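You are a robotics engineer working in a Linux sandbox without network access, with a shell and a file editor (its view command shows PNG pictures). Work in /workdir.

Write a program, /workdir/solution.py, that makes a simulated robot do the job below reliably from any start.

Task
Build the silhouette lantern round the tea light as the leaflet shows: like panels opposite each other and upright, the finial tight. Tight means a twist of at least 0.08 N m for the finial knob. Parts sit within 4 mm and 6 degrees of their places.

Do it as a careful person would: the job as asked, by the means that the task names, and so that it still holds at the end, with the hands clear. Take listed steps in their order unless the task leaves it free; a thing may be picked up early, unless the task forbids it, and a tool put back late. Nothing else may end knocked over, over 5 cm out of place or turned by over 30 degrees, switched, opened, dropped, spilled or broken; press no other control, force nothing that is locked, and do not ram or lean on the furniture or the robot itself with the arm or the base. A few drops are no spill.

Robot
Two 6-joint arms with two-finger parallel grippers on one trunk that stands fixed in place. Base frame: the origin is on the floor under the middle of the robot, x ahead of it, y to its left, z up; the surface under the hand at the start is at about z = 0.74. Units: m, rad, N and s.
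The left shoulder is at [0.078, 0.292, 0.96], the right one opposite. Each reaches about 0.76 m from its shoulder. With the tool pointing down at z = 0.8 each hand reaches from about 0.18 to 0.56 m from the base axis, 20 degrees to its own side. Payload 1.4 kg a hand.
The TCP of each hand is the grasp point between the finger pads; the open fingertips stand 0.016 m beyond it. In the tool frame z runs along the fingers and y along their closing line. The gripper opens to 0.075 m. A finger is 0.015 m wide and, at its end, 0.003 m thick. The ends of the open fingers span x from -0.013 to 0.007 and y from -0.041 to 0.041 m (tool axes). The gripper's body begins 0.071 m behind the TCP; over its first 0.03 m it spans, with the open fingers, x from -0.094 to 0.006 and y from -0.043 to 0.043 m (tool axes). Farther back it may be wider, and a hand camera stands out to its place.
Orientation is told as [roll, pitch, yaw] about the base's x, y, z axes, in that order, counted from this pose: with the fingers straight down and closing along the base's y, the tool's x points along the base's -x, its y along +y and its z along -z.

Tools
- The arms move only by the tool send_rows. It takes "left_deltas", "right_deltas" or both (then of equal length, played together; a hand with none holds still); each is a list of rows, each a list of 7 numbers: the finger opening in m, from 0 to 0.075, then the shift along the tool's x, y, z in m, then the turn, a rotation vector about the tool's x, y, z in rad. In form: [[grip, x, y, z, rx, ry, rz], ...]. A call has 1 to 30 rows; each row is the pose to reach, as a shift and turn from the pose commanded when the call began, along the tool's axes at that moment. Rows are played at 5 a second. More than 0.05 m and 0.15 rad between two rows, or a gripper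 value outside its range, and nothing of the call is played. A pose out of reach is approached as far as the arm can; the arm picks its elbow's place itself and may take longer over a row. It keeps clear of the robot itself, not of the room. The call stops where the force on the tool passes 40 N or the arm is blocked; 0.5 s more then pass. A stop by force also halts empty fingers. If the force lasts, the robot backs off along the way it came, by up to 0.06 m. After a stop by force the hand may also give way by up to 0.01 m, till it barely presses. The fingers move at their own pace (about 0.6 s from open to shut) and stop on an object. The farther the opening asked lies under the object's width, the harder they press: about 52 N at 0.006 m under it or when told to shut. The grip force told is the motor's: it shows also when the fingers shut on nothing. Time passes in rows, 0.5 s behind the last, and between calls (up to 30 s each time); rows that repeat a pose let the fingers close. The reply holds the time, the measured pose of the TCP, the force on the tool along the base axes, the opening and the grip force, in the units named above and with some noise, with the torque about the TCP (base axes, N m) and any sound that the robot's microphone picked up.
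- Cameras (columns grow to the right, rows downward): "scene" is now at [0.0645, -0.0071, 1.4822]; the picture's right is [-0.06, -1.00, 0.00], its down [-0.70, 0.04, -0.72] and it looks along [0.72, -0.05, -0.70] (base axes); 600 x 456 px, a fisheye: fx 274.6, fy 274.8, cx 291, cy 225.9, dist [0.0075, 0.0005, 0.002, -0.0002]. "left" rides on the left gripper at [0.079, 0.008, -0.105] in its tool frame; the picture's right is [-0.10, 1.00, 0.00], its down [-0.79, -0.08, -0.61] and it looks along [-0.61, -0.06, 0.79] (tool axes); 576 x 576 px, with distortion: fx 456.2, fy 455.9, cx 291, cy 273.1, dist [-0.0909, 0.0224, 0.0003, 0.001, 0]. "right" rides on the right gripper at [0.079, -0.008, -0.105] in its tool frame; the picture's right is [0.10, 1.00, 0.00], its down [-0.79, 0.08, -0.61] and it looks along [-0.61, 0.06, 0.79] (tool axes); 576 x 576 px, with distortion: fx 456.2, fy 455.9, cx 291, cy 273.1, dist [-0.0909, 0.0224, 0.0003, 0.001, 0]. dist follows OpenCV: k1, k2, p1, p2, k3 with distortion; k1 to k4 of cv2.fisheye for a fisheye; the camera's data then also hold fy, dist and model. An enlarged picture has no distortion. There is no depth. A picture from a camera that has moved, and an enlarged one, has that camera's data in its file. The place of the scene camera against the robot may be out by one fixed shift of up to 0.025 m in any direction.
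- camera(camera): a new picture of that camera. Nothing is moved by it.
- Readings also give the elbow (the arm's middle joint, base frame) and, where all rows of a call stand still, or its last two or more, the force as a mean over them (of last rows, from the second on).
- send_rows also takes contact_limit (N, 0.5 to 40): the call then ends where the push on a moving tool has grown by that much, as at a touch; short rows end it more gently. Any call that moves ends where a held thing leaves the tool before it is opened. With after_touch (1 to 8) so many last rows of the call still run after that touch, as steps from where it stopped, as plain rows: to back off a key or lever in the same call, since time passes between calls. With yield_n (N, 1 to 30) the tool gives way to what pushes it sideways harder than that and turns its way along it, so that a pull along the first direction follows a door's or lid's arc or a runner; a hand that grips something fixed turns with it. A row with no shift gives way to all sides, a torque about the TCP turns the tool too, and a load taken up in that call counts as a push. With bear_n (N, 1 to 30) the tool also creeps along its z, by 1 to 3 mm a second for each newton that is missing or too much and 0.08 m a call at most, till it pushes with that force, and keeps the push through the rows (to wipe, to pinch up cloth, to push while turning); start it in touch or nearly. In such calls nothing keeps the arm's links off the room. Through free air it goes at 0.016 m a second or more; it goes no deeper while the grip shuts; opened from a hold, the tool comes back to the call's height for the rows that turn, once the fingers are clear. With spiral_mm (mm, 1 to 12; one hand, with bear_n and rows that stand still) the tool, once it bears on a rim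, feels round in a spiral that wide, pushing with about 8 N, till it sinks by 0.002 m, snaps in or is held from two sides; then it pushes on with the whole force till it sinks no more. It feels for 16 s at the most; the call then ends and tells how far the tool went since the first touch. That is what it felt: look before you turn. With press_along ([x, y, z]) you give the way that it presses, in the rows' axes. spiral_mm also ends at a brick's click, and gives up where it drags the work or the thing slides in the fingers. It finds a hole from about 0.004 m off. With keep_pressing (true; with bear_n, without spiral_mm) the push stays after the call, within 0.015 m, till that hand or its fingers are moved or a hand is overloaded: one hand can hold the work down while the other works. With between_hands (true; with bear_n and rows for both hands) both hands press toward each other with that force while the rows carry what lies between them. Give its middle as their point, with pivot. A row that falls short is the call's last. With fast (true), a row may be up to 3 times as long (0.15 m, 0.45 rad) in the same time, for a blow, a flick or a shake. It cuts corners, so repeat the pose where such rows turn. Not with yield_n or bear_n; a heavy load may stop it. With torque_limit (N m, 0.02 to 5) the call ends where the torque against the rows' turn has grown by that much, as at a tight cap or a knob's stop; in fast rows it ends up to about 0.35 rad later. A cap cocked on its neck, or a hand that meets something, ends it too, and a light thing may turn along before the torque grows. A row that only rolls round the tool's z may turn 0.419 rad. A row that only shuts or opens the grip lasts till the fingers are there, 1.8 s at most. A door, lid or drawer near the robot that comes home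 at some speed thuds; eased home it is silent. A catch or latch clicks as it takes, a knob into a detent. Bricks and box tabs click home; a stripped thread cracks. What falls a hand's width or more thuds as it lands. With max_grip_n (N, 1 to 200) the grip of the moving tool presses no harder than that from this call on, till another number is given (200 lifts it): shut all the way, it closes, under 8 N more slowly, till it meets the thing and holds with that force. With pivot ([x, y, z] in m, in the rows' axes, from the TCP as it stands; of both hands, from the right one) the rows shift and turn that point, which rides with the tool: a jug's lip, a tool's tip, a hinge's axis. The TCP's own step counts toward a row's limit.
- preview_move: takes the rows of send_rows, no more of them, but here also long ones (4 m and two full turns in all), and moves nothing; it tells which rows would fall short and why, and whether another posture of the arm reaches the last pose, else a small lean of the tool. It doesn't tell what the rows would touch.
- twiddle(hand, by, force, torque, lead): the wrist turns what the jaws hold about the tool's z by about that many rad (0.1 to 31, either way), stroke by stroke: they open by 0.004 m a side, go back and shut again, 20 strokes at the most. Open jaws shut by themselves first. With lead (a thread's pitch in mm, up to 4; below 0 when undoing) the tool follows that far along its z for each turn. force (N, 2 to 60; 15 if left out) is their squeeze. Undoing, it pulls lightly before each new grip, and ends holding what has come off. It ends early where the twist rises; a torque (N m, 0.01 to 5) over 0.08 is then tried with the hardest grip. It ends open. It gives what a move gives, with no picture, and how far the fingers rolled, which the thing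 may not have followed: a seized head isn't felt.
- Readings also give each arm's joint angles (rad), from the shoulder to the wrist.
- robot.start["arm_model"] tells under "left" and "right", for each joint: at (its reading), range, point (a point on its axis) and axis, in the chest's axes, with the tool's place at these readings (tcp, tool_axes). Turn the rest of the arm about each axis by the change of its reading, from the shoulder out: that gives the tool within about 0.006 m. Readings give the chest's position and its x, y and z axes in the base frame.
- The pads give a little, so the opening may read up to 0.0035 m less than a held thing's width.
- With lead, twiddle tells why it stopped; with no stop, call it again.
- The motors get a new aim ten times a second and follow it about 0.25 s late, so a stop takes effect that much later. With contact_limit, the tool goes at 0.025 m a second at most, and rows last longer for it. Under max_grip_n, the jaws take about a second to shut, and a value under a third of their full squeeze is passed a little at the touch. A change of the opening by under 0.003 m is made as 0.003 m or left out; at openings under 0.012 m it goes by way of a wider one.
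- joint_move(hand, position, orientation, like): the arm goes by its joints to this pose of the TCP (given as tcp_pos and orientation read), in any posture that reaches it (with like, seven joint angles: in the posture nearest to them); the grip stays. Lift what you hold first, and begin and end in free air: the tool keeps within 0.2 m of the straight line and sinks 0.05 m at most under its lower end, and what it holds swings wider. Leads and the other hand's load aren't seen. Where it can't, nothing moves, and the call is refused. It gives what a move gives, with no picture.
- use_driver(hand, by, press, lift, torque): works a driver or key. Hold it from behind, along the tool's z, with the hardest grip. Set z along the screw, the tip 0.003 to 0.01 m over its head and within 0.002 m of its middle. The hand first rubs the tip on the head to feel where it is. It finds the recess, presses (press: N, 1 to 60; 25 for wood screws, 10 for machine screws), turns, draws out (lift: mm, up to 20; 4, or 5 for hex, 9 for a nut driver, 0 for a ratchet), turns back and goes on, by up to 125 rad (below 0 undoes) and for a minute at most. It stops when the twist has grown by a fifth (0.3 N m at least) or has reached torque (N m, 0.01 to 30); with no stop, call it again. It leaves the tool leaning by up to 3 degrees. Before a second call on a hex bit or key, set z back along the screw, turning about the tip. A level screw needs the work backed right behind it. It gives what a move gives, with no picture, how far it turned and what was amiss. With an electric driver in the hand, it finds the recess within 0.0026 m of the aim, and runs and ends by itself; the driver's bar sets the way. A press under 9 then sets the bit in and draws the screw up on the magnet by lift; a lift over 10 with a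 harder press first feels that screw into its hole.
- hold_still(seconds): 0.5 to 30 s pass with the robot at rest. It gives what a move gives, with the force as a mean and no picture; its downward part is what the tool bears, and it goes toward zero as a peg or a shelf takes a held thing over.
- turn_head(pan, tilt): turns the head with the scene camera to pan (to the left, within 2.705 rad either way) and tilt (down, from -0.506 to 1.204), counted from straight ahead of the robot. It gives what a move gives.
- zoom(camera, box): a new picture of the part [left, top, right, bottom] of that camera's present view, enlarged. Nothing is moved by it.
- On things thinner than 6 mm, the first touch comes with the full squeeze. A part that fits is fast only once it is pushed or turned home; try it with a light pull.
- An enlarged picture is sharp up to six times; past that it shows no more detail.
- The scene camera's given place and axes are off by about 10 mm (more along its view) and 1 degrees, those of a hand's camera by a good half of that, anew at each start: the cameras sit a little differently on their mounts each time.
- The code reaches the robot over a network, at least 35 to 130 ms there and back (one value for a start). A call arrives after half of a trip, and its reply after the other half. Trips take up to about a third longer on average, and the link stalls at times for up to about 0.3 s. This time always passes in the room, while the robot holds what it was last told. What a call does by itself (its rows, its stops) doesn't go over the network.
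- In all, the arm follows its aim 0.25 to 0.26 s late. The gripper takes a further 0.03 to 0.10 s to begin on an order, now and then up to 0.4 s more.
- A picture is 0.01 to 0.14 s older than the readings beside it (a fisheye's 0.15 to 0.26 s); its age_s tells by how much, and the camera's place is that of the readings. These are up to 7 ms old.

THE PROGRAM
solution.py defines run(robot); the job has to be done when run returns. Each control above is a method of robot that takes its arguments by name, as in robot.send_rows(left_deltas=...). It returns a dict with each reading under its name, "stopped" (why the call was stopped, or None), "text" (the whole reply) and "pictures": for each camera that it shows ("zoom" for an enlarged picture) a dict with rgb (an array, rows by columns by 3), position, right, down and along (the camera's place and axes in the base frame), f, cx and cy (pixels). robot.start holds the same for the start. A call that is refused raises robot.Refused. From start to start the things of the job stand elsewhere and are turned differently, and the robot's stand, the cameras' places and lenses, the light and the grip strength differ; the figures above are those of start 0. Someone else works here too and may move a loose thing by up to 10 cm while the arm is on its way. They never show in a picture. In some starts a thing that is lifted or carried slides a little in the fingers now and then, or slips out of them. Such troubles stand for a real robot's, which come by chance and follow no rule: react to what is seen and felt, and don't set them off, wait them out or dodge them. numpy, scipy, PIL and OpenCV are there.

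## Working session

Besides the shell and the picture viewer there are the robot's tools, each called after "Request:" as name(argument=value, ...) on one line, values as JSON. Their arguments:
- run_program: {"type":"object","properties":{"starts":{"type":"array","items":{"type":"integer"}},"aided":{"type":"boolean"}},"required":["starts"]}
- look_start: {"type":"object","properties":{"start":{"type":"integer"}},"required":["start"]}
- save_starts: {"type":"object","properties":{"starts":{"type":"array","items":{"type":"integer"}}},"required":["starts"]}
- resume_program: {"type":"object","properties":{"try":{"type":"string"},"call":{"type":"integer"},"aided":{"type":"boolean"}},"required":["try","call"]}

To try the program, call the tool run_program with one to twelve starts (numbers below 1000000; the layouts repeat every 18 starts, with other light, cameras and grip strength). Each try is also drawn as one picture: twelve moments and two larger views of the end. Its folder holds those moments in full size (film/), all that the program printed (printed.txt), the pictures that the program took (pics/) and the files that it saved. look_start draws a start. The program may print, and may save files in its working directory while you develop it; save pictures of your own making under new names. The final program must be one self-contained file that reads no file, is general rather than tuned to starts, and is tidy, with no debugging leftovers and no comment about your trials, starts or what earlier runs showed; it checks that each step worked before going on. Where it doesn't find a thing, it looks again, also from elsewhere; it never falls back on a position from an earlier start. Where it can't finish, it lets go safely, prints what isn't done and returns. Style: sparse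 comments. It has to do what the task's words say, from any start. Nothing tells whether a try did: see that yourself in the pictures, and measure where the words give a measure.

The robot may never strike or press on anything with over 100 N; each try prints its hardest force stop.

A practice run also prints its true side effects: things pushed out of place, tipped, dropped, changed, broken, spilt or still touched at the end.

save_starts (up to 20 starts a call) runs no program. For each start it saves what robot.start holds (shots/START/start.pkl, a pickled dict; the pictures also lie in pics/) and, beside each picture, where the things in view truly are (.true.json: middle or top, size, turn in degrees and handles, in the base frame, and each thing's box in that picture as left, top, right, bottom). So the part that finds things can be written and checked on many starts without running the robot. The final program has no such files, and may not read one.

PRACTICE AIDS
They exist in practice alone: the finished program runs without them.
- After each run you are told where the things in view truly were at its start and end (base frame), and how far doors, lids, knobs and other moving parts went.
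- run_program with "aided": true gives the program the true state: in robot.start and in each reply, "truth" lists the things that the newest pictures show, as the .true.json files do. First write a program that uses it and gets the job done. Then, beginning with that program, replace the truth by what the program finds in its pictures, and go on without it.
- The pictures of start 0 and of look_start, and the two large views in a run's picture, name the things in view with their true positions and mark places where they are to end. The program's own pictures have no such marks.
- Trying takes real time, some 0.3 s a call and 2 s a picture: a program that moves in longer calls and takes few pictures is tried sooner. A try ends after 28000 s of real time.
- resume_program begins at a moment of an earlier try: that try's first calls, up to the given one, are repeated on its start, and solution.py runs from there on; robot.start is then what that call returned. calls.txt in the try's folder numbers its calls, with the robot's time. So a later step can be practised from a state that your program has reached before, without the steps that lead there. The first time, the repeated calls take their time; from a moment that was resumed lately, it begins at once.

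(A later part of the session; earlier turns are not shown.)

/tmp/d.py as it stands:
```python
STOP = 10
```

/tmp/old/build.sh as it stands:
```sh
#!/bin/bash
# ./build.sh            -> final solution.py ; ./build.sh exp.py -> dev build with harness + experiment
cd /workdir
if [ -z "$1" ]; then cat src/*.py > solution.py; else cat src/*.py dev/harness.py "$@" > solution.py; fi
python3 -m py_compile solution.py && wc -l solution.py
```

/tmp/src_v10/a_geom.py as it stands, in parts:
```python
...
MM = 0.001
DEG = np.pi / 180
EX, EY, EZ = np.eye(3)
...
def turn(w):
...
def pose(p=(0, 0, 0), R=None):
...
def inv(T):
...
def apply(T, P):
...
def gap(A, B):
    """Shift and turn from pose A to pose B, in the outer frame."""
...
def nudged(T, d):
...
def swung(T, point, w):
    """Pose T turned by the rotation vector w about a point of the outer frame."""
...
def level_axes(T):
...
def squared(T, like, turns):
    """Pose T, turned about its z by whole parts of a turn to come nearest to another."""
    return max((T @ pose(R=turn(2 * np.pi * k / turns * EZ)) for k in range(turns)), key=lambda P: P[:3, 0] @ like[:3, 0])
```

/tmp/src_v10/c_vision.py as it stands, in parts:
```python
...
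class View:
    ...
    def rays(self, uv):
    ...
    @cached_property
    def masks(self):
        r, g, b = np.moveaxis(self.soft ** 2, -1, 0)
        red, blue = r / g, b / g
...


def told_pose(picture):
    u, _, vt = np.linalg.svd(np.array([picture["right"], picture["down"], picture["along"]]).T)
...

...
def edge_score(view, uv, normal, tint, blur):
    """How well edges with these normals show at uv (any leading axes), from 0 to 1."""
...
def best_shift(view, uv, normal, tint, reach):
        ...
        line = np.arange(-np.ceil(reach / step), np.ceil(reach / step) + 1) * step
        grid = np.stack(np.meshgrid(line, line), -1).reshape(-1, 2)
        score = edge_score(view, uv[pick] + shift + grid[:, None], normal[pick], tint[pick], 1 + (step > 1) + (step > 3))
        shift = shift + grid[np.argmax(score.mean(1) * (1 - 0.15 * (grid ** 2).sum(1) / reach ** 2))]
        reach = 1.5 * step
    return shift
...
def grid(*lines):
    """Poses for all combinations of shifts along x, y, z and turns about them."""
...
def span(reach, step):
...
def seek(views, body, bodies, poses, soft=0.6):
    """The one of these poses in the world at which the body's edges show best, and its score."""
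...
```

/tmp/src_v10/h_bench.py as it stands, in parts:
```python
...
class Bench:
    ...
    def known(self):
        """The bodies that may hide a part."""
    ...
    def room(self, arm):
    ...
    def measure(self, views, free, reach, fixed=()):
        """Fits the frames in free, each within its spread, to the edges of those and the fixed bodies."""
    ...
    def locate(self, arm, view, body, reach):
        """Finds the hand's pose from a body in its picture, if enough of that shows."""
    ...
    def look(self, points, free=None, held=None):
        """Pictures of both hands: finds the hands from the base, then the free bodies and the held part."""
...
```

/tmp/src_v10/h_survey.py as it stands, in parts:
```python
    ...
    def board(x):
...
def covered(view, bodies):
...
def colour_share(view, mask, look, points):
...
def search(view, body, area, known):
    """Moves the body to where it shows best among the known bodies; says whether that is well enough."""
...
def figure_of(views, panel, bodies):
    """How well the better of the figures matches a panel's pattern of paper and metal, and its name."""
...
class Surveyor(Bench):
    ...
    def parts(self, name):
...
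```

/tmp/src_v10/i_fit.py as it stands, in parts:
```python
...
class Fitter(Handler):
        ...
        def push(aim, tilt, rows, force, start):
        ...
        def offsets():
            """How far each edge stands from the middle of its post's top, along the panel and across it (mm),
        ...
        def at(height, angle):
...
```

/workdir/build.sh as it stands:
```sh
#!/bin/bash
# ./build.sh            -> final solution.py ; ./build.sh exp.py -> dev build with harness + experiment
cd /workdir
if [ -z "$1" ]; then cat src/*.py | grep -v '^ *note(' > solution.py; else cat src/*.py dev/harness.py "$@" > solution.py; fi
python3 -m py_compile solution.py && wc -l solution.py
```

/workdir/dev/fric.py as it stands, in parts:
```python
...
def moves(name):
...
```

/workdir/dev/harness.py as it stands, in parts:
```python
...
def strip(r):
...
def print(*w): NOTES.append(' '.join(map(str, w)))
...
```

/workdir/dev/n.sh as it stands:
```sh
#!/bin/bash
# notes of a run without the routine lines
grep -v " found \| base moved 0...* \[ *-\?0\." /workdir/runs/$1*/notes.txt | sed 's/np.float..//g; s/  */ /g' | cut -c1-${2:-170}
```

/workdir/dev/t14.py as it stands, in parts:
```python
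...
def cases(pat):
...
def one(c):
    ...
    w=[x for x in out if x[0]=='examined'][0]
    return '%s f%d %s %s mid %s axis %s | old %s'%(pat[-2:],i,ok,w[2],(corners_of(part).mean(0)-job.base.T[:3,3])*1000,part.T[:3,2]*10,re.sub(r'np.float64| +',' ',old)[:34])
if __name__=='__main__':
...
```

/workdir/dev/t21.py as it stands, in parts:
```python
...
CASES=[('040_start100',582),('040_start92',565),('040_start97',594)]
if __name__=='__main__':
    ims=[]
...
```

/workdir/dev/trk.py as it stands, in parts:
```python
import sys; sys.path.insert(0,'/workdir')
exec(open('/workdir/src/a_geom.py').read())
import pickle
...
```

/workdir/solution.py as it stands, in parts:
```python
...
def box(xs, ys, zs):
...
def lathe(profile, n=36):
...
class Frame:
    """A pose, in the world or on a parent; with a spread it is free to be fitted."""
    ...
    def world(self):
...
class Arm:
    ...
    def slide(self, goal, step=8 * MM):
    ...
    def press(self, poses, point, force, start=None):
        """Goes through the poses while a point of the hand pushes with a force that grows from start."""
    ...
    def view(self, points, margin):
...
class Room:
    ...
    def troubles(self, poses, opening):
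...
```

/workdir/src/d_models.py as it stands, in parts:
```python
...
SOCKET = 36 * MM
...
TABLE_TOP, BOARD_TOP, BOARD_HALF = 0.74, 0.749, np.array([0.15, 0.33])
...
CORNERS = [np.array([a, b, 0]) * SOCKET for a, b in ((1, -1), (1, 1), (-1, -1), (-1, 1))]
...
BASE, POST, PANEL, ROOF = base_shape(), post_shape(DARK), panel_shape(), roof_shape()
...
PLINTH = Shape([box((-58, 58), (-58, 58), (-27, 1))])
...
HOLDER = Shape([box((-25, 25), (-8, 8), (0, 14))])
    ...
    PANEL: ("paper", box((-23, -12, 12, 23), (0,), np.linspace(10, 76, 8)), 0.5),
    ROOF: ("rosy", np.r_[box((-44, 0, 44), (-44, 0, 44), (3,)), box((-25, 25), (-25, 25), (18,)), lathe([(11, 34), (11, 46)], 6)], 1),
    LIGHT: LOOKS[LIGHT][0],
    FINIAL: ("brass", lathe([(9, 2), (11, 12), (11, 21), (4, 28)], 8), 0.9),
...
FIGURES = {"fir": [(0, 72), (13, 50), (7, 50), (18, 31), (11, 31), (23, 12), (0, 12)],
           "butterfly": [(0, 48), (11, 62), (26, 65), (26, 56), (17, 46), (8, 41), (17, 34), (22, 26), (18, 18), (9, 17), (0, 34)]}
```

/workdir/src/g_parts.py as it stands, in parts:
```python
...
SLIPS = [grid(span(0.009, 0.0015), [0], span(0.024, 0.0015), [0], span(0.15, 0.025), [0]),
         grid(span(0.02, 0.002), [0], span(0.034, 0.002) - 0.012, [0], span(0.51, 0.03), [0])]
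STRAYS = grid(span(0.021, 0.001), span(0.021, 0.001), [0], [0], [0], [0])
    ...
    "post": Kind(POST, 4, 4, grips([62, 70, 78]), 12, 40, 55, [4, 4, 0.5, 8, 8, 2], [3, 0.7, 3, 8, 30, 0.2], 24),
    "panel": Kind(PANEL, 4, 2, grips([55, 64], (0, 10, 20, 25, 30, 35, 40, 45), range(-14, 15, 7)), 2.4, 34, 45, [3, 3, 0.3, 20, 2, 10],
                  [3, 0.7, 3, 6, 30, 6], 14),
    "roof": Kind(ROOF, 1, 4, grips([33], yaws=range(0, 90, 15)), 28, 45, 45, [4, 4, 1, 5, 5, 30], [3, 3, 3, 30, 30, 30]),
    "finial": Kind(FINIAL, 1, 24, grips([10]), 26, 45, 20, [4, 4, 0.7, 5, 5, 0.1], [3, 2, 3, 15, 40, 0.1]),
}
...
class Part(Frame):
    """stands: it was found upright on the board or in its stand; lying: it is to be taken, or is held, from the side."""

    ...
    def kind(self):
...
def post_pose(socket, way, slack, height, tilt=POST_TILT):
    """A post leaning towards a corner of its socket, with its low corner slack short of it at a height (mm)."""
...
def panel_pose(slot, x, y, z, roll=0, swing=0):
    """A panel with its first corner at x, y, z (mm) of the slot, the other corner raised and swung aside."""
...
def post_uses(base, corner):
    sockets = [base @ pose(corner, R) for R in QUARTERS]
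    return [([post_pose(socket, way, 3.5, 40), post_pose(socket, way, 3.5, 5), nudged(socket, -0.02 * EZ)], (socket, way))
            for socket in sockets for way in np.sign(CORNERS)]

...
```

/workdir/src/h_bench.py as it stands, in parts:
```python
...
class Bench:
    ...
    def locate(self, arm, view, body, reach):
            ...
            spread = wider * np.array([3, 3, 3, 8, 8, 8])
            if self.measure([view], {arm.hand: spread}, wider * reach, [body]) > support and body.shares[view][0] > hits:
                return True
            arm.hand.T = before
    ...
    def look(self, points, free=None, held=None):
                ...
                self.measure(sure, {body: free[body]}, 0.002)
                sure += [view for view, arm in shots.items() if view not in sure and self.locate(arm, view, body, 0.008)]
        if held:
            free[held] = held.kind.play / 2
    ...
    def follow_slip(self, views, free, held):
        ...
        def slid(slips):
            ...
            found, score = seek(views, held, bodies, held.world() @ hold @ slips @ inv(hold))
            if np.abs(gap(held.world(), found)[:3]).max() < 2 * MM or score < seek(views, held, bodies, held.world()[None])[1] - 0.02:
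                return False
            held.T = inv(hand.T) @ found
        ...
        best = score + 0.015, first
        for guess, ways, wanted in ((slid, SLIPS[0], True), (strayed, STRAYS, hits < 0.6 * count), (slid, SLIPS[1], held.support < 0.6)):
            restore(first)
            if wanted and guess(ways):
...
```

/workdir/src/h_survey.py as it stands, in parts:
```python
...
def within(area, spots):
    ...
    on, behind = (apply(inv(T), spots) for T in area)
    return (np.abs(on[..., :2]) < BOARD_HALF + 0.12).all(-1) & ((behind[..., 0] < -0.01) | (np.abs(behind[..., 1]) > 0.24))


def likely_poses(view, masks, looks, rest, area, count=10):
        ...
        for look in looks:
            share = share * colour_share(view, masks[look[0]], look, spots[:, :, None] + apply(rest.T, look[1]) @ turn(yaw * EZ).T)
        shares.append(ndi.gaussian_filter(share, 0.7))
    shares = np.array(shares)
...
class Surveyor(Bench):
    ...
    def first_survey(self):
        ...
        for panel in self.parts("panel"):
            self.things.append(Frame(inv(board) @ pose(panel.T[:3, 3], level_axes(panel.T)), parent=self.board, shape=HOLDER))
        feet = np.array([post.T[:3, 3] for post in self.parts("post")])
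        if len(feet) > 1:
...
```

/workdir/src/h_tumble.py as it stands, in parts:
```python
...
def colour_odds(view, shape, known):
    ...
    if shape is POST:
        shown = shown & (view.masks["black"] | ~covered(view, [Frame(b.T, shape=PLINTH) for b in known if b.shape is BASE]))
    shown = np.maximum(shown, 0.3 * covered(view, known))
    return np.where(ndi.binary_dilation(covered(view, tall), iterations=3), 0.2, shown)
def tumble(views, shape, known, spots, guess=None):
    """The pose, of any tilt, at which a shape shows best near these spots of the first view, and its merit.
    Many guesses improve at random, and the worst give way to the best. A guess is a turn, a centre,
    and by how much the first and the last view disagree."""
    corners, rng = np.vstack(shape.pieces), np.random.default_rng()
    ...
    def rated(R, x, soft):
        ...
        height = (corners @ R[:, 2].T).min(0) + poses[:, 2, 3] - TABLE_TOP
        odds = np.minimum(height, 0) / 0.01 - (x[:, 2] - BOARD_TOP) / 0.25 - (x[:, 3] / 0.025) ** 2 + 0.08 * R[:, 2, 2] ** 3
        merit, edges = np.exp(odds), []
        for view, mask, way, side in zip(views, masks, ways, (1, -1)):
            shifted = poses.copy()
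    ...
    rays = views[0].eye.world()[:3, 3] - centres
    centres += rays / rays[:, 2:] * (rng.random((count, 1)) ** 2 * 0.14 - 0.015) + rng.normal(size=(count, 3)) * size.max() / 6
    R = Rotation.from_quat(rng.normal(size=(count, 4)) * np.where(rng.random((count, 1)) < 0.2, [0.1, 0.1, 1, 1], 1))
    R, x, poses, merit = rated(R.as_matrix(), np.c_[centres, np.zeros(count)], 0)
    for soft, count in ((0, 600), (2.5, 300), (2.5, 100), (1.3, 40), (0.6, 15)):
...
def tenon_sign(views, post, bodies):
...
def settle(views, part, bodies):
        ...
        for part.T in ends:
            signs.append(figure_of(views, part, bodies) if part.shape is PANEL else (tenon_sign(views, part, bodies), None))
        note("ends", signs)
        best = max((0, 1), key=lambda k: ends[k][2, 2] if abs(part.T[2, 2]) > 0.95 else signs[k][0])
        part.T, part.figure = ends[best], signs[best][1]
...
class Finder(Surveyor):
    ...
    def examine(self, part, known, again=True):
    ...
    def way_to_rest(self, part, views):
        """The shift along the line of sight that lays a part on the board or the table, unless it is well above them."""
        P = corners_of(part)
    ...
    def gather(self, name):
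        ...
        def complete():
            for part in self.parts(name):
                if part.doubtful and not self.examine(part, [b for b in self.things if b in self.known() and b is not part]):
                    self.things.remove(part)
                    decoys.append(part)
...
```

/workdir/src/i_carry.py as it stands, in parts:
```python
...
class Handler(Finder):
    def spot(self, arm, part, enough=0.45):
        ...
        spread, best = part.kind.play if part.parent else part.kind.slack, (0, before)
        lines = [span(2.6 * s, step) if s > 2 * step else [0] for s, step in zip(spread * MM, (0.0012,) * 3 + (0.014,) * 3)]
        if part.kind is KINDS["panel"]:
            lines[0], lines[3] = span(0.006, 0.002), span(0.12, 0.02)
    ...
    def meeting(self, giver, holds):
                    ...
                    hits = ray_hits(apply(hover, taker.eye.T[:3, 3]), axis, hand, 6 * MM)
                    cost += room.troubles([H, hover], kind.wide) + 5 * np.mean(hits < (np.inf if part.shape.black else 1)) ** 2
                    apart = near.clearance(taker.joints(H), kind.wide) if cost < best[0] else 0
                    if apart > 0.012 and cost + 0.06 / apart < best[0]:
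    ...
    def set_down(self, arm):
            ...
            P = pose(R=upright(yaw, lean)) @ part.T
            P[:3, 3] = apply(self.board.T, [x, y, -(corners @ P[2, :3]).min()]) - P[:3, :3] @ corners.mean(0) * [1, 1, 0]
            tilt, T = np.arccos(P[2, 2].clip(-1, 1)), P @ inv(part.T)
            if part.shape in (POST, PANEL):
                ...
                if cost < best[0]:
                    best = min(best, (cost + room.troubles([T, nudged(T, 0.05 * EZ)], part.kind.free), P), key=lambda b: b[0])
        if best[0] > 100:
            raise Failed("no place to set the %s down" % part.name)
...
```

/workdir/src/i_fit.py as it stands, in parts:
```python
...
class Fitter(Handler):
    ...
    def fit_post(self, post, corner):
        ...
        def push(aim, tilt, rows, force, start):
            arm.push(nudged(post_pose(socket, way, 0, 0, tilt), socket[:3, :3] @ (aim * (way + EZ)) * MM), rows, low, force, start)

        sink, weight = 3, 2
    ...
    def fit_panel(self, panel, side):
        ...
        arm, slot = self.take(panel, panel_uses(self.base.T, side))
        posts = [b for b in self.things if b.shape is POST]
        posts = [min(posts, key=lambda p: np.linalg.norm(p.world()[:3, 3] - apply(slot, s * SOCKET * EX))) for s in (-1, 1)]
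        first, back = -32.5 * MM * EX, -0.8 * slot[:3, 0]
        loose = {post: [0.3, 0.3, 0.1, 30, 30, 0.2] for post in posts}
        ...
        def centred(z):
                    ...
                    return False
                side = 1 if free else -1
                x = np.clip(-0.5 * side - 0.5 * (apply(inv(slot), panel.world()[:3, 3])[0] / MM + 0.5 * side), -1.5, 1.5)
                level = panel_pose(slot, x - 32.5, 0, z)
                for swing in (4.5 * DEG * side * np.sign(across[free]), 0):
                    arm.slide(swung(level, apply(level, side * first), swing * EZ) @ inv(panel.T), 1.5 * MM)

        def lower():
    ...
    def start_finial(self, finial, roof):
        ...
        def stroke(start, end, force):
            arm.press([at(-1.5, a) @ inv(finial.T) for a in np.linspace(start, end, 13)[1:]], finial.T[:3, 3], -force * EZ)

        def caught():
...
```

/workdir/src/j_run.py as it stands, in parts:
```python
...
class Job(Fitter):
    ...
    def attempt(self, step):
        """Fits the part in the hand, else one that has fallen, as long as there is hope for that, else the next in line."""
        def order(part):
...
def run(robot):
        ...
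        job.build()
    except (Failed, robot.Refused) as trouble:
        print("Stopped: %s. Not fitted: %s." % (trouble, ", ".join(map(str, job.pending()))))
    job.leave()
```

```bash
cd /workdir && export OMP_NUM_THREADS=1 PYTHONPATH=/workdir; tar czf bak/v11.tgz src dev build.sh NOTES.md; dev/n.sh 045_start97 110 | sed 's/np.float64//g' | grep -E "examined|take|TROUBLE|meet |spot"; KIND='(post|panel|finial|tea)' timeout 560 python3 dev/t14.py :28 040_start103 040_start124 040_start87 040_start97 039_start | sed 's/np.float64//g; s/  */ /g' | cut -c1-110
```

```text
 611 f5 examined roof [(0.63), (0.84)] [ -11.4 -139.7 22. ] -0.83
 614 f6 spot roof 0.83 [-1.2 0.5 -0.1 11. -6.6 -3.2]
 618 f6 take right 0.0 [-0.6 1.2 0.2 -4.4 -0.8 2.1] 0.0084
 620 f7 spot roof 0.84 [ -0.4 -0.3 -0.3 -16.3 1.4 5.1]
 623 f8 spot roof 0.91 [-0. -0.2 0.3 -2.7 -1.9 1.1]
 626 f9 meet 0.74 [ 2.3 0.2 0.4 0.9 5.4 -3.1]
 628 f10 meet 0.75 [-0.6 0.3 -0.3 0.1 1.9 -0.9]
 632 f10 take left -0.0 [ 1.3 -0.3 -0.7 -0.6 1.2 -1.5] 0.0267
03 f83 True [(0.38), (0.87)] mid [ 93.4 -28.6 -20.2] axis [6.5 7.6 0. ] | old post [ (0.38), (0.9)] [139.3 26.
03 f288 True [(0.96), (0.67)] mid [ 105.1 -260.1 15.5] axis [1.3 0. 9.9] | old panel [ (0.96), (0.28)] [ 99.3 
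03 f388 True [(0.56), (0.8)] mid [139.9 129.7 -19.4] axis [ 0. -0. 10.] | old finial [ (0.56), (0.8)] [141.2 1
24 f28 True [(0.78), (0.71)] mid [-106.6 121.2 -10.1] axis [-0. -0. 10.] | old tea light [ (0.78), (0.71)] [-1
24 f263 True [(0.83), (0.78)] mid [ -2.6 -147.9 16.7] axis [ 1.2 -0. 9.9] | old panel [ (0.83), (0.78)] [ -8. 
24 f320 True [(0.9), (0.55)] mid [ 21.7 253.6 -11. ] axis [ 0. 0. 10.] | old finial [ (0.9), (0.53)] [ 21.7 25
24 f326 True [(0.9), (0.56)] mid [ 20.3 254.6 -11. ] axis [ 0. 0. 10.] | old finial [ (0.9), (0.63)] [ 20.3 25
87 f80 True [(0.9), (0.69)] mid [ 52.2 179.5 11. ] axis [-0. -0. 10.] | old post [ (0.9), (0.76)] [ 52.2 179.
87 f214 True [(0.95), (0.57)] mid [ 0.1 -147. 15.4] axis [ 1.2 -0. 9.9] | old panel [ (0.95), (0.89)] [ -5.3 -
87 f300 True [(0.87), (0.81)] mid [ -6.4 151.9 -10.5] axis [ 0. -0. 10.] | old finial [ (0.87), (0.8)] [ -6.4 
97 f28 False [(0.22), (0.27)] mid [-175.4 10. -15.5] axis [-9.4 0. -3.4] | old tea light [ (0.22), (0.26)] [-1
97 f34 False [(0.19), (0.29)] mid [-175.1 -32.7 -16.7] axis [-9.5 -0. -3.2] | old tea light [ (0.19), (0.26)] 
97 f60 True [(0.82), (0.77)] mid [130.8 248.1 -14.9] axis [ 4. -0.1 9.2] | old tea light [ (0.82), (0.77)] [12
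rt f46 True [(0.98), (0.8)] mid [ 56.1 267.5 10.7] axis [ 0. -0.1 10. ] | old post [ (0.98), (0.67)] [ 56. 267
rt f90 True [(0.96), (0.9)] mid [ 53.5 179.6 10.8] axis [ 0. -0.1 10. ] | old post [ (0.96), (0.9)] [ 53.4 179
```

```bash
cd /workdir && export OMP_NUM_THREADS=1 PYTHONPATH=/workdir; KIND='post' timeout 570 python3 dev/t14.py :30 $(ls runs | grep -E '^039') 040_start100 041_start201 038_start124 | sed 's/np.float64//g; s/  */ /g' | cut -c1-100
```

```text
24 f41 False [0, 0] mid [-47.6 -19.2 -26.2] axis [ 0.1 10. 0.1] | old post [ (0.76), (0.74)] [-48.5 
24 f45 False [0, 0] mid [-49. 14.8 -22.6] axis [ 0. -10. -0.4] | old post [ (0.75), (0.9)] [-47.6 56
24 f49 False [0, 0] mid [-56.2 16.8 -10.2] axis [ -0.5 -10. 0.5] | old post [ (0.4), (0.76)] [-54.3 
24 f53 False [0, 0] mid [-49.2 15.3 -22.4] axis [ -0.1 -10. -0.2] | old post [ (0.76), (0.81)] [-49.
24 f57 False [0, 0] mid [-49. -13. -23.9] axis [ 0.5 10. -0.5] | old post [ (0.81), (0.75)] [-50.8 -
24 f61 False [0, 0] mid [-55.5 -13.1 -12.8] axis [ 1.1 9.8 -1.5] | old post [ (0.7), (0.74)] [-51.6 
24 f65 False [0, 0] mid [-52.3 19.9 -12.6] axis [ -0.2 -10. -0. ] | old post [ (0.77), (0.82)] [-49.
24 f86 False [0, 0] mid [-48.4 15.2 -23.7] axis [ -0.2 -10. -0.1] | old post [ (0.89), (0.78)] [-47.
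24 f90 False [0, 0] mid [-48.5 15.4 -23.7] axis [ -0.5 -10. 0.4] | old post [ (0.88), (0.75)] [-46.5
24 f94 False [0, 0] mid [-51.1 -12.3 -20.2] axis [ 0.9 9.9 -1.1] | old post [ (0.63), (0.87)] [-51.3
24 f98 False [0, (0.5)] mid [-53.4 14.7 -15.3] axis [ 0.7 -9.8 -1.6] | old post [ (0.4), (0.52)] [-4
24 f102 False [(0.42), 0] mid [-59. 24.1 -10.2] axis [-2.9 -8. 5.2] | old post [ (0.42), (0.55)] [ 4
24 f108 True [(0.33), (0.69)] mid [107.6 268.1 -7.3] axis [ 9.5 -0.2 -3.1] | old post [ (0.33), (0.8
24 f138 True [(0.17), (0.59)] mid [115.5 159.4 -19.5] axis [ 9.6 2.3 -1.4] | old post [ (0.17), (0.6
24 f144 True [(0.64), (0.63)] mid [115.9 163.4 -19.8] axis [ 9.7 2.2 -1.3] | old post [ (0.64), (0.8
76 f80 True [(0.96), (0.88)] mid [ 56.3 133.2 11.3] axis [ 0. -0.1 10. ] | old post [ (0.96), (0.56)
76 f86 True [(0.81), (0.86)] mid [ 64.5 181.3 11. ] axis [-0. -0.1 10. ] | old post [ (0.81), (0.81)
76 f92 True [(0.78), (0.83)] mid [ 67.6 220.8 11. ] axis [-0. -0.2 10. ] | old post [ (0.78), (0.78)
76 f133 True [(0.9), (0.83)] mid [ 58.1 177.2 11. ] axis [-0. -0. 10.] | old post [ (0.9), (0.84)] [
76 f138 True [(0.97), (0.91)] mid [ 61.1 223.3 10.9] axis [-0. -0.1 10. ] | old post [ (0.97), (0.71
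76 f178 True [(0.91), (0.74)] mid [ 60.6 132.4 11. ] axis [ 0. 0.1 10. ] | old post [ (0.91), (0.85)
83 f88 True [(0.97), (0.92)] mid [ 55.1 223.6 10.5] axis [-0. 0. 10.] | old post [ (0.97), (0.67)] [
83 f132 True [(0.19), (0.52)] mid [ 73.9 158.6 9.7] axis [0.2 4.6 8.9] | old post [ (0.19), (0.69)] 
83 f137 False [(0.5), (0.49)] mid [ 78.1 156.1 0.3] axis [-0.1 4.4 9. ] | old post [ (0.5), (0.4)] [
83 f141 False [0, 0] mid [-52.7 -15.1 -17.9] axis [ 0. 10. 0.] | old post [ (0.84), (0.75)] [-51.2 -
83 f147 False [(0.02), (0.31)] mid [ 98.2 159.6 -26.1] axis [7.5 6.7 0.1] | old post [ (0.02), (0.37
83 f153 True [(0.06), (0.71)] mid [ 56.6 146.7 23.9] axis [0.2 4.7 8.8] | old post [ (0.06), (0.43)]
83 f157 False [0, 0] mid [-57.8 -15.4 -8.2] axis [ 0.3 10. -0.6] | old post [ (0.77), (0.91)] [-49.5
83 f162 True [(0.01), (0.75)] mid [ 58.8 143.2 9.4] axis [0.2 4.7 8.8] | old post [ (0.01), (0.76)] 
86 f50 True [(0.85), (0.75)] mid [ 54.8 267.9 10.5] axis [-0. -0.1 10. ] | old post [ (0.85), (0.82)
```

```bash
cd /workdir && export OMP_NUM_THREADS=1 PYTHONPATH=/workdir; cat > dev/t25.py <<'E'
from dev.off import *
import dev.off as o, dev.t14 as t, re, multiprocessing as mp
_t=o.tumble
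def both(c):
    out=[]
    for seeded in (0,1):
        o.tumble=(lambda *a: _t(*a)) if seeded else (lambda *a: _t(*a[:4]))
        s=t.one(c); m=re.search(r'\[(.*?)\] mid (\[.*?\])',s); out.append(re.sub(r'np.float64|[()]| +',' ',m[1]+m[2]))
    return '%s f%d %s'%(c[0][-3:],c[1],re.sub(' +',' ',' | '.join(out)))
if __name__=='__main__':
    C=[c for p in sys.argv[1:] for c in t.cases(p)]
    C=[c for c in C if abs(float(c[2].split()[-1]))<.95 and not -62<float(c[2].split('[')[2].split()[0].strip(']'))<-40]
    print(len(C))
    with mp.Pool(2) as P:
        for s in P.imap(both,C[:26]): print(s,flush=True)
E
KIND='post' timeout 570 python3 dev/t25.py $(ls runs | grep -E '^039') 040_start100 041_start201 038_start124
```

```text
22
124 f102  0.42 , 0[-59. 24.1 -10.2] | 0.42 , 0[-59. 24.1 -10.2]
124 f108  0.33 , 0.61 [107.7 268. -7.3] | 0.33 , 0.91 [107. 268.7 -6.7]
124 f138  0.17 , 0.69 [117.7 161.8 -19.2] | 0.17 , 0.62 [115. 164.2 -20.5]
124 f144  0.64 , 0.63 [116.2 163.5 -20. ] | 0.64 , 0.65 [115.8 163.9 -20.2]
t83 f132  0.19 , 0.7 [ 74.7 160. 9.5] | 0.19 , 0.59 [ 73.4 158.5 9.8]
t83 f137  0.5 , 0.39 [ 78.1 156.1 0.3] | 0.5 , 0.38 [ 78.1 156.1 0.3]
t83 f147  0.02 , 0.42 [ 98.2 159.6 -26.1] | 0.02 , 0.34 [ 98.2 159.6 -26.1]
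t83 f153  0.06 , 0.69 [ 55.4 147.9 27.5] | 0.06 , 0.16 [ 76.4 194. -20.2]
t83 f162  0.01 , 0.67 [ 58.2 137.5 22.5] | 0.01 , 0.69 [ 58.4 142.8 9.4]
t86 f109  0.26 , 0.61 [-131.2 -10.8 -20. ] | 0.26 , 0.64 [-130.7 -9.5 -20. ]
t86 f113  0.87 , 0.89 [-132.2 -11.7 -20.1] | 0.87 , 0.89 [-132.3 -11.6 -20.1]
t87 f159  0.59 , 0.83 [111.6 153.2 -19.1] | 0.59 , 0.89 [111.3 153.1 -19.1]
100 f43  0.55 , 0.97 [-20.1 249.6 -20. ] | 0.55 , 0.89 [-18.9 249.5 -20. ]
100 f50  0.57 , 0.94 [-131.9 154.4 -20.2] | 0.57 , 0.94 [-131.7 154.4 -20.2]
201 f110  0.54 , 0.82 [-44.2 83.8 -6.6] | 0.54 , 0.83 [-44.2 84.8 -7.1]
124 f78  0.43 , 0.81 [-15.1 103.6 -19.5] | 0.43 , 0.82 [-15.1 103.5 -19.5]
124 f82  0.38 , 0.93 [-14. 103. -19.9] | 0.38 , 0.93 [-15.2 102.3 -18.7]
124 f88  0.6 , 0.82 [-15.1 103.1 -19.5] | 0.6 , 0.84 [-15.3 101.2 -20.2]
124 f93  0.59 , 0.88 [-14.5 101.7 -20.2] | 0.59 , 0.77 [-14.4 101.7 -19.9]
124 f97  0.65 , 0.92 [-15.2 102.3 -18.6] | 0.65 , 0.86 [-13.8 103.9 -18.4]
124 f102  0.57 , 0.82 [-15.2 103.3 -19.5] | 0.57 , 0.83 [-15.1 103.4 -19.5]
124 f106  0.4 , 0.92 [-15.3 102.2 -18.4] | 0.4 , 0.93 [-15.4 102.2 -18.4]
```

```bash
cd /workdir && export OMP_NUM_THREADS=1 PYTHONPATH=/workdir; cat > /tmp/e.py <<'E'
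from dev.ed import *
sub('src/a_geom.py','''    return max((T @ pose(R=turn(2 * np.pi * k / turns * EZ)) for k in range(turns)), key=lambda P: P[:3, 0] @ like[:3, 0])
''','''    options = [T @ pose(R=turn(2 * np.pi * k / turns * EZ)) for k in range(turns)]
    return max(options, key=lambda P: P[:3, 0] @ like[:3, 0])
''')
sub('src/c_vision.py','''        grid = np.stack(np.meshgrid(line, line), -1).reshape(-1, 2)
        score = edge_score(view, uv[pick] + shift + grid[:, None], normal[pick], tint[pick], 1 + (step > 1) + (step > 3))
        shift = shift + grid[np.argmax(score.mean(1) * (1 - 0.15 * (grid ** 2).sum(1) / reach ** 2))]
''','''        moves, blur = np.stack(np.meshgrid(line, line), -1).reshape(-1, 2), 1 + (step > 1) + (step > 3)
        score = edge_score(view, uv[pick] + shift + moves[:, None], normal[pick], tint[pick], blur)
        shift = shift + moves[np.argmax(score.mean(1) * (1 - 0.15 * (moves ** 2).sum(1) / reach ** 2))]
''')
p='src/d_models.py'
sub(p,'''box((-25, 25), (-25, 25), (18,)), lathe([(11, 34), (11, 46)], 6)], 1),''','''box((-25, 25), (-25, 25), (18,)),
                         lathe([(11, 34), (11, 46)], 6)], 1),''')
sub(p,'''(17, 34), (22, 26), (18, 18), (9, 17), (0, 34)]}''','''(17, 34), (22, 26), (18, 18),
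                         (9, 17), (0, 34)]}''')
p='src/g_parts.py'
sub(p,'''range(-14, 15, 7)), 2.4, 34, 45, [3, 3, 0.3, 20, 2, 10],
                  [3, 0.7, 3, 6, 30, 6], 14),''','''range(-14, 15, 7)), 2.4, 34, 45,
                  [3, 3, 0.3, 20, 2, 10], [3, 0.7, 3, 6, 30, 6], 14),''')
sub(p,'''28, 45, 45, [4, 4, 1, 5, 5, 30], [3, 3, 3, 30, 30, 30]),''','''28, 45, 45,
                 [4, 4, 1, 5, 5, 30], [3, 3, 3, 30, 30, 30]),''')
sub(p,'''"""stands: it was found upright on the board or in its stand; lying: it is to be taken, or is held, from the side."""''','''"""stands: found upright on the board or in its stand; lying: to be taken, or held, from the side."""''')
sub(p,'''    return [([post_pose(socket, way, 3.5, 40), post_pose(socket, way, 3.5, 5), nudged(socket, -0.02 * EZ)], (socket, way))
            for socket in sockets for way in np.sign(CORNERS)]''','''    return [([post_pose(T, way, 3.5, 40), post_pose(T, way, 3.5, 5), nudged(T, -0.02 * EZ)], (T, way))
            for T in sockets for way in np.sign(CORNERS)]''')
p='src/h_bench.py'
sub(p,'''            if self.measure([view], {arm.hand: spread}, wider * reach, [body]) > support and body.shares[view][0] > hits:
''','''            found = self.measure([view], {arm.hand: spread}, wider * reach, [body])
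            if found > support and body.shares[view][0] > hits:
''')
sub(p,'''                sure += [view for view, arm in shots.items() if view not in sure and self.locate(arm, view, body, 0.008)]
''','''                sure += [v for v, arm in shots.items() if v not in sure and self.locate(arm, v, body, 0.008)]
''')
sub(p,'''            if np.abs(gap(held.world(), found)[:3]).max() < 2 * MM or score < seek(views, held, bodies, held.world()[None])[1] - 0.02:
''','''            unmoved = seek(views, held, bodies, held.world()[None])[1]
            if np.abs(gap(held.world(), found)[:3]).max() < 2 * MM or score < unmoved - 0.02:
''')
sub(p,'''(strayed, STRAYS, hits < 0.6 * count), (slid, SLIPS[1], held.support < 0.6)):''','''(strayed, STRAYS, hits < 0.6 * count),
                                    (slid, SLIPS[1], held.support < 0.6)):''')
p='src/h_survey.py'
sub(p,'''    return (np.abs(on[..., :2]) < BOARD_HALF + 0.12).all(-1) & ((behind[..., 0] < -0.01) | (np.abs(behind[..., 1]) > 0.24))
''','''    near = (np.abs(on[..., :2]) < BOARD_HALF + 0.12).all(-1)
    return near & ((behind[..., 0] < -0.01) | (np.abs(behind[..., 1]) > 0.24))
''')
sub(p,'''            share = share * colour_share(view, masks[look[0]], look, spots[:, :, None] + apply(rest.T, look[1]) @ turn(yaw * EZ).T)
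''','''            points = spots[:, :, None] + apply(rest.T, look[1]) @ turn(yaw * EZ).T
            share = share * colour_share(view, masks[look[0]], look, points)
''')
sub(p,'''            self.things.append(Frame(inv(board) @ pose(panel.T[:3, 3], level_axes(panel.T)), parent=self.board, shape=HOLDER))
''','''            holder = pose(panel.T[:3, 3], level_axes(panel.T))
            self.things.append(Frame(inv(board) @ holder, parent=self.board, shape=HOLDER))
''')
p='src/h_tumble.py'
sub(p,'''        shown = shown & (view.masks["black"] | ~covered(view, [Frame(b.T, shape=PLINTH) for b in known if b.shape is BASE]))
''','''        plinth = covered(view, [Frame(b.T, shape=PLINTH) for b in known if b.shape is BASE])
        shown = shown & (view.masks["black"] | ~plinth)
''')
sub(p,'''        odds = np.minimum(height, 0) / 0.01 - (x[:, 2] - BOARD_TOP) / 0.25 - (x[:, 3] / 0.025) ** 2 + 0.08 * R[:, 2, 2] ** 3
        merit, edges = np.exp(odds), []
''','''        odds = np.minimum(height, 0) / 0.01 - (x[:, 2] - BOARD_TOP) / 0.25 - (x[:, 3] / 0.025) ** 2
        merit, edges = np.exp(odds + 0.08 * R[:, 2, 2] ** 3), []
''')
sub(p,'''    centres += rays / rays[:, 2:] * (rng.random((count, 1)) ** 2 * 0.14 - 0.015) + rng.normal(size=(count, 3)) * size.max() / 6
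''','''    centres += rays / rays[:, 2:] * (rng.random((count, 1)) ** 2 * 0.14 - 0.015)
    centres += rng.normal(size=(count, 3)) * size.max() / 6
''')
sub(p,'''            signs.append(figure_of(views, part, bodies) if part.shape is PANEL else (tenon_sign(views, part, bodies), None))
''','''            signs.append(figure_of(views, part, bodies) if part.shape is PANEL
                         else (tenon_sign(views, part, bodies), None))
''')
sub(p,'''"""The shift along the line of sight that lays a part on the board or the table, unless it is well above them."""''','''"""The shift along the line of sight that lays a part on the board or table, unless it is well above them."""''')
sub(p,'''                if part.doubtful and not self.examine(part, [b for b in self.things if b in self.known() and b is not part]):
''','''                others = [b for b in self.things if b in self.known() and b is not part]
                if part.doubtful and not self.examine(part, others):
''')
sub(p,'''    Many guesses improve at random, and the worst give way to the best. A guess is a turn, a centre,
    and by how much the first and the last view disagree."""''','''    Many poses, the guess among them, improve at random, and the worst give way to the best. Each is a turn,
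    a centre, and by how much the first and the last view disagree."""''')
p='src/i_carry.py'
sub(p,'''        lines = [span(2.6 * s, step) if s > 2 * step else [0] for s, step in zip(spread * MM, (0.0012,) * 3 + (0.014,) * 3)]
''','''        steps = (0.0012,) * 3 + (0.014,) * 3
        lines = [span(2.6 * s, step) if s > 2 * step else [0] for s, step in zip(spread * MM, steps)]
''')
sub(p,'''                    cost += room.troubles([H, hover], kind.wide) + 5 * np.mean(hits < (np.inf if part.shape.black else 1)) ** 2
''','''                    unseen = np.mean(hits < (np.inf if part.shape.black else 1))
                    cost += room.troubles([H, hover], kind.wide) + 5 * unseen ** 2
''')
sub(p,'''            P[:3, 3] = apply(self.board.T, [x, y, -(corners @ P[2, :3]).min()]) - P[:3, :3] @ corners.mean(0) * [1, 1, 0]
''','''            offsets = corners @ P[:3, :3].T
            P[:3, 3] = apply(self.board.T, [x, y, -offsets[:, 2].min()]) - offsets.mean(0) * [1, 1, 0]
''')
sub(p,'''                    best = min(best, (cost + room.troubles([T, nudged(T, 0.05 * EZ)], part.kind.free), P), key=lambda b: b[0])
''','''                    cost += room.troubles([T, nudged(T, 0.05 * EZ)], part.kind.free)
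                    best = min(best, (cost, P), key=lambda b: b[0])
''')
p='src/i_fit.py'
sub(p,'''            arm.push(nudged(post_pose(socket, way, 0, 0, tilt), socket[:3, :3] @ (aim * (way + EZ)) * MM), rows, low, force, start)
''','''            shift = socket[:3, :3] @ (aim * (way + EZ)) * MM
            arm.push(nudged(post_pose(socket, way, 0, 0, tilt), shift), rows, low, force, start)
''')
sub(p,'''        posts = [b for b in self.things if b.shape is POST]
        posts = [min(posts, key=lambda p: np.linalg.norm(p.world()[:3, 3] - apply(slot, s * SOCKET * EX))) for s in (-1, 1)]
''','''        posts = [min(self.parts("post"), key=lambda post: np.linalg.norm(post.world()[:3, 3] - socket))
                 for socket in apply(slot, [-SOCKET * EX, SOCKET * EX])]
''')
sub(p,'''                side = 1 if free else -1
                x = np.clip(-0.5 * side - 0.5 * (apply(inv(slot), panel.world()[:3, 3])[0] / MM + 0.5 * side), -1.5, 1.5)
                level = panel_pose(slot, x - 32.5, 0, z)
                for swing in (4.5 * DEG * side * np.sign(across[free]), 0):
                    arm.slide(swung(level, apply(level, side * first), swing * EZ) @ inv(panel.T), 1.5 * MM)
''','''                end, stray = 1 if free else -1, apply(inv(slot), panel.world()[:3, 3])[0] / MM
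                level = panel_pose(slot, np.clip(-0.75 * end - 0.5 * stray, -1.5, 1.5) - 32.5, 0, z)
                for swing in (4.5 * DEG * end * np.sign(across[free]), 0):
                    arm.slide(swung(level, apply(level, end * first), swing * EZ) @ inv(panel.T), 1.5 * MM)
''')
sub(p,'''            arm.press([at(-1.5, a) @ inv(finial.T) for a in np.linspace(start, end, 13)[1:]], finial.T[:3, 3], -force * EZ)
''','''            poses = [at(-1.5, a) @ inv(finial.T) for a in np.linspace(start, end, 13)[1:]]
            arm.press(poses, finial.T[:3, 3], -force * EZ)
''')
p='src/j_run.py'
sub(p,'''"""Fits the part in the hand, else one that has fallen, as long as there is hope for that, else the next in line."""''','''"""Fits the part in the hand, else one that has fallen, while there is hope for that, else the next in line."""''')
sub(p,'''    except (Failed, robot.Refused) as trouble:
        print("Stopped''','''    except Exception as trouble:
        print("Stopped''')
E
python3 /tmp/e.py; grep -n "" src/*.py | grep -v "note(" | awk -F: '{l=$0; sub(/^[^:]*:[0-9]*:/,"",l); if (length(l)>120) print $1":"$2": "l}'; ./build.sh; python3 - <<'E'
import ast,re
src=open('/workdir/solution.py').read(); t=ast.parse(src)
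names=set()
for n in ast.walk(t):
    if isinstance(n,(ast.FunctionDef,ast.ClassDef)): names.add(n.name)
    if isinstance(n,ast.Attribute) and isinstance(n.ctx,ast.Store): names.add(n.attr)
    if isinstance(n,(ast.Import,ast.ImportFrom)): names|={a.asname or a.name for a in n.names}
for n in t.body:
    if isinstance(n,ast.Assign): names|={x.id for tg in n.targets for x in ast.walk(tg) if isinstance(x,ast.Name)}
used={n.id for n in ast.walk(t) if isinstance(n,ast.Name) and isinstance(n.ctx,ast.Load)}|{n.attr for n in ast.walk(t) if isinstance(n,ast.Attribute) and isinstance(n.ctx,ast.Load)}
print('unused',sorted(names-used))
for f in ast.walk(t):
    if isinstance(f,ast.FunctionDef):
        st={n.id for n in ast.walk(f) if isinstance(n,ast.Name) and isinstance(n.ctx,ast.Store)}|{a.arg for a in f.args.args}
        ld={n.id for n in ast.walk(f) if isinstance(n,ast.Name) and isinstance(n.ctx,ast.Load)}
        if st-ld-{'_','self'}: print(f.name,st-ld-{'_','self'})
print([k for k in re.findall(r'"(\w+)":',src[src.index('def masks'):src.index('def told_pose')]) if src.count('"%s"'%k)<2])
E
```

```text
2509 solution.py
unused ['__str__', 'run']
[]
```

```bash
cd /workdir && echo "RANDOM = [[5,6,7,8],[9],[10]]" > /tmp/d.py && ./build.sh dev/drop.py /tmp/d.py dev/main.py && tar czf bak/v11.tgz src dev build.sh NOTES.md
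```

```text
2735 solution.py
```

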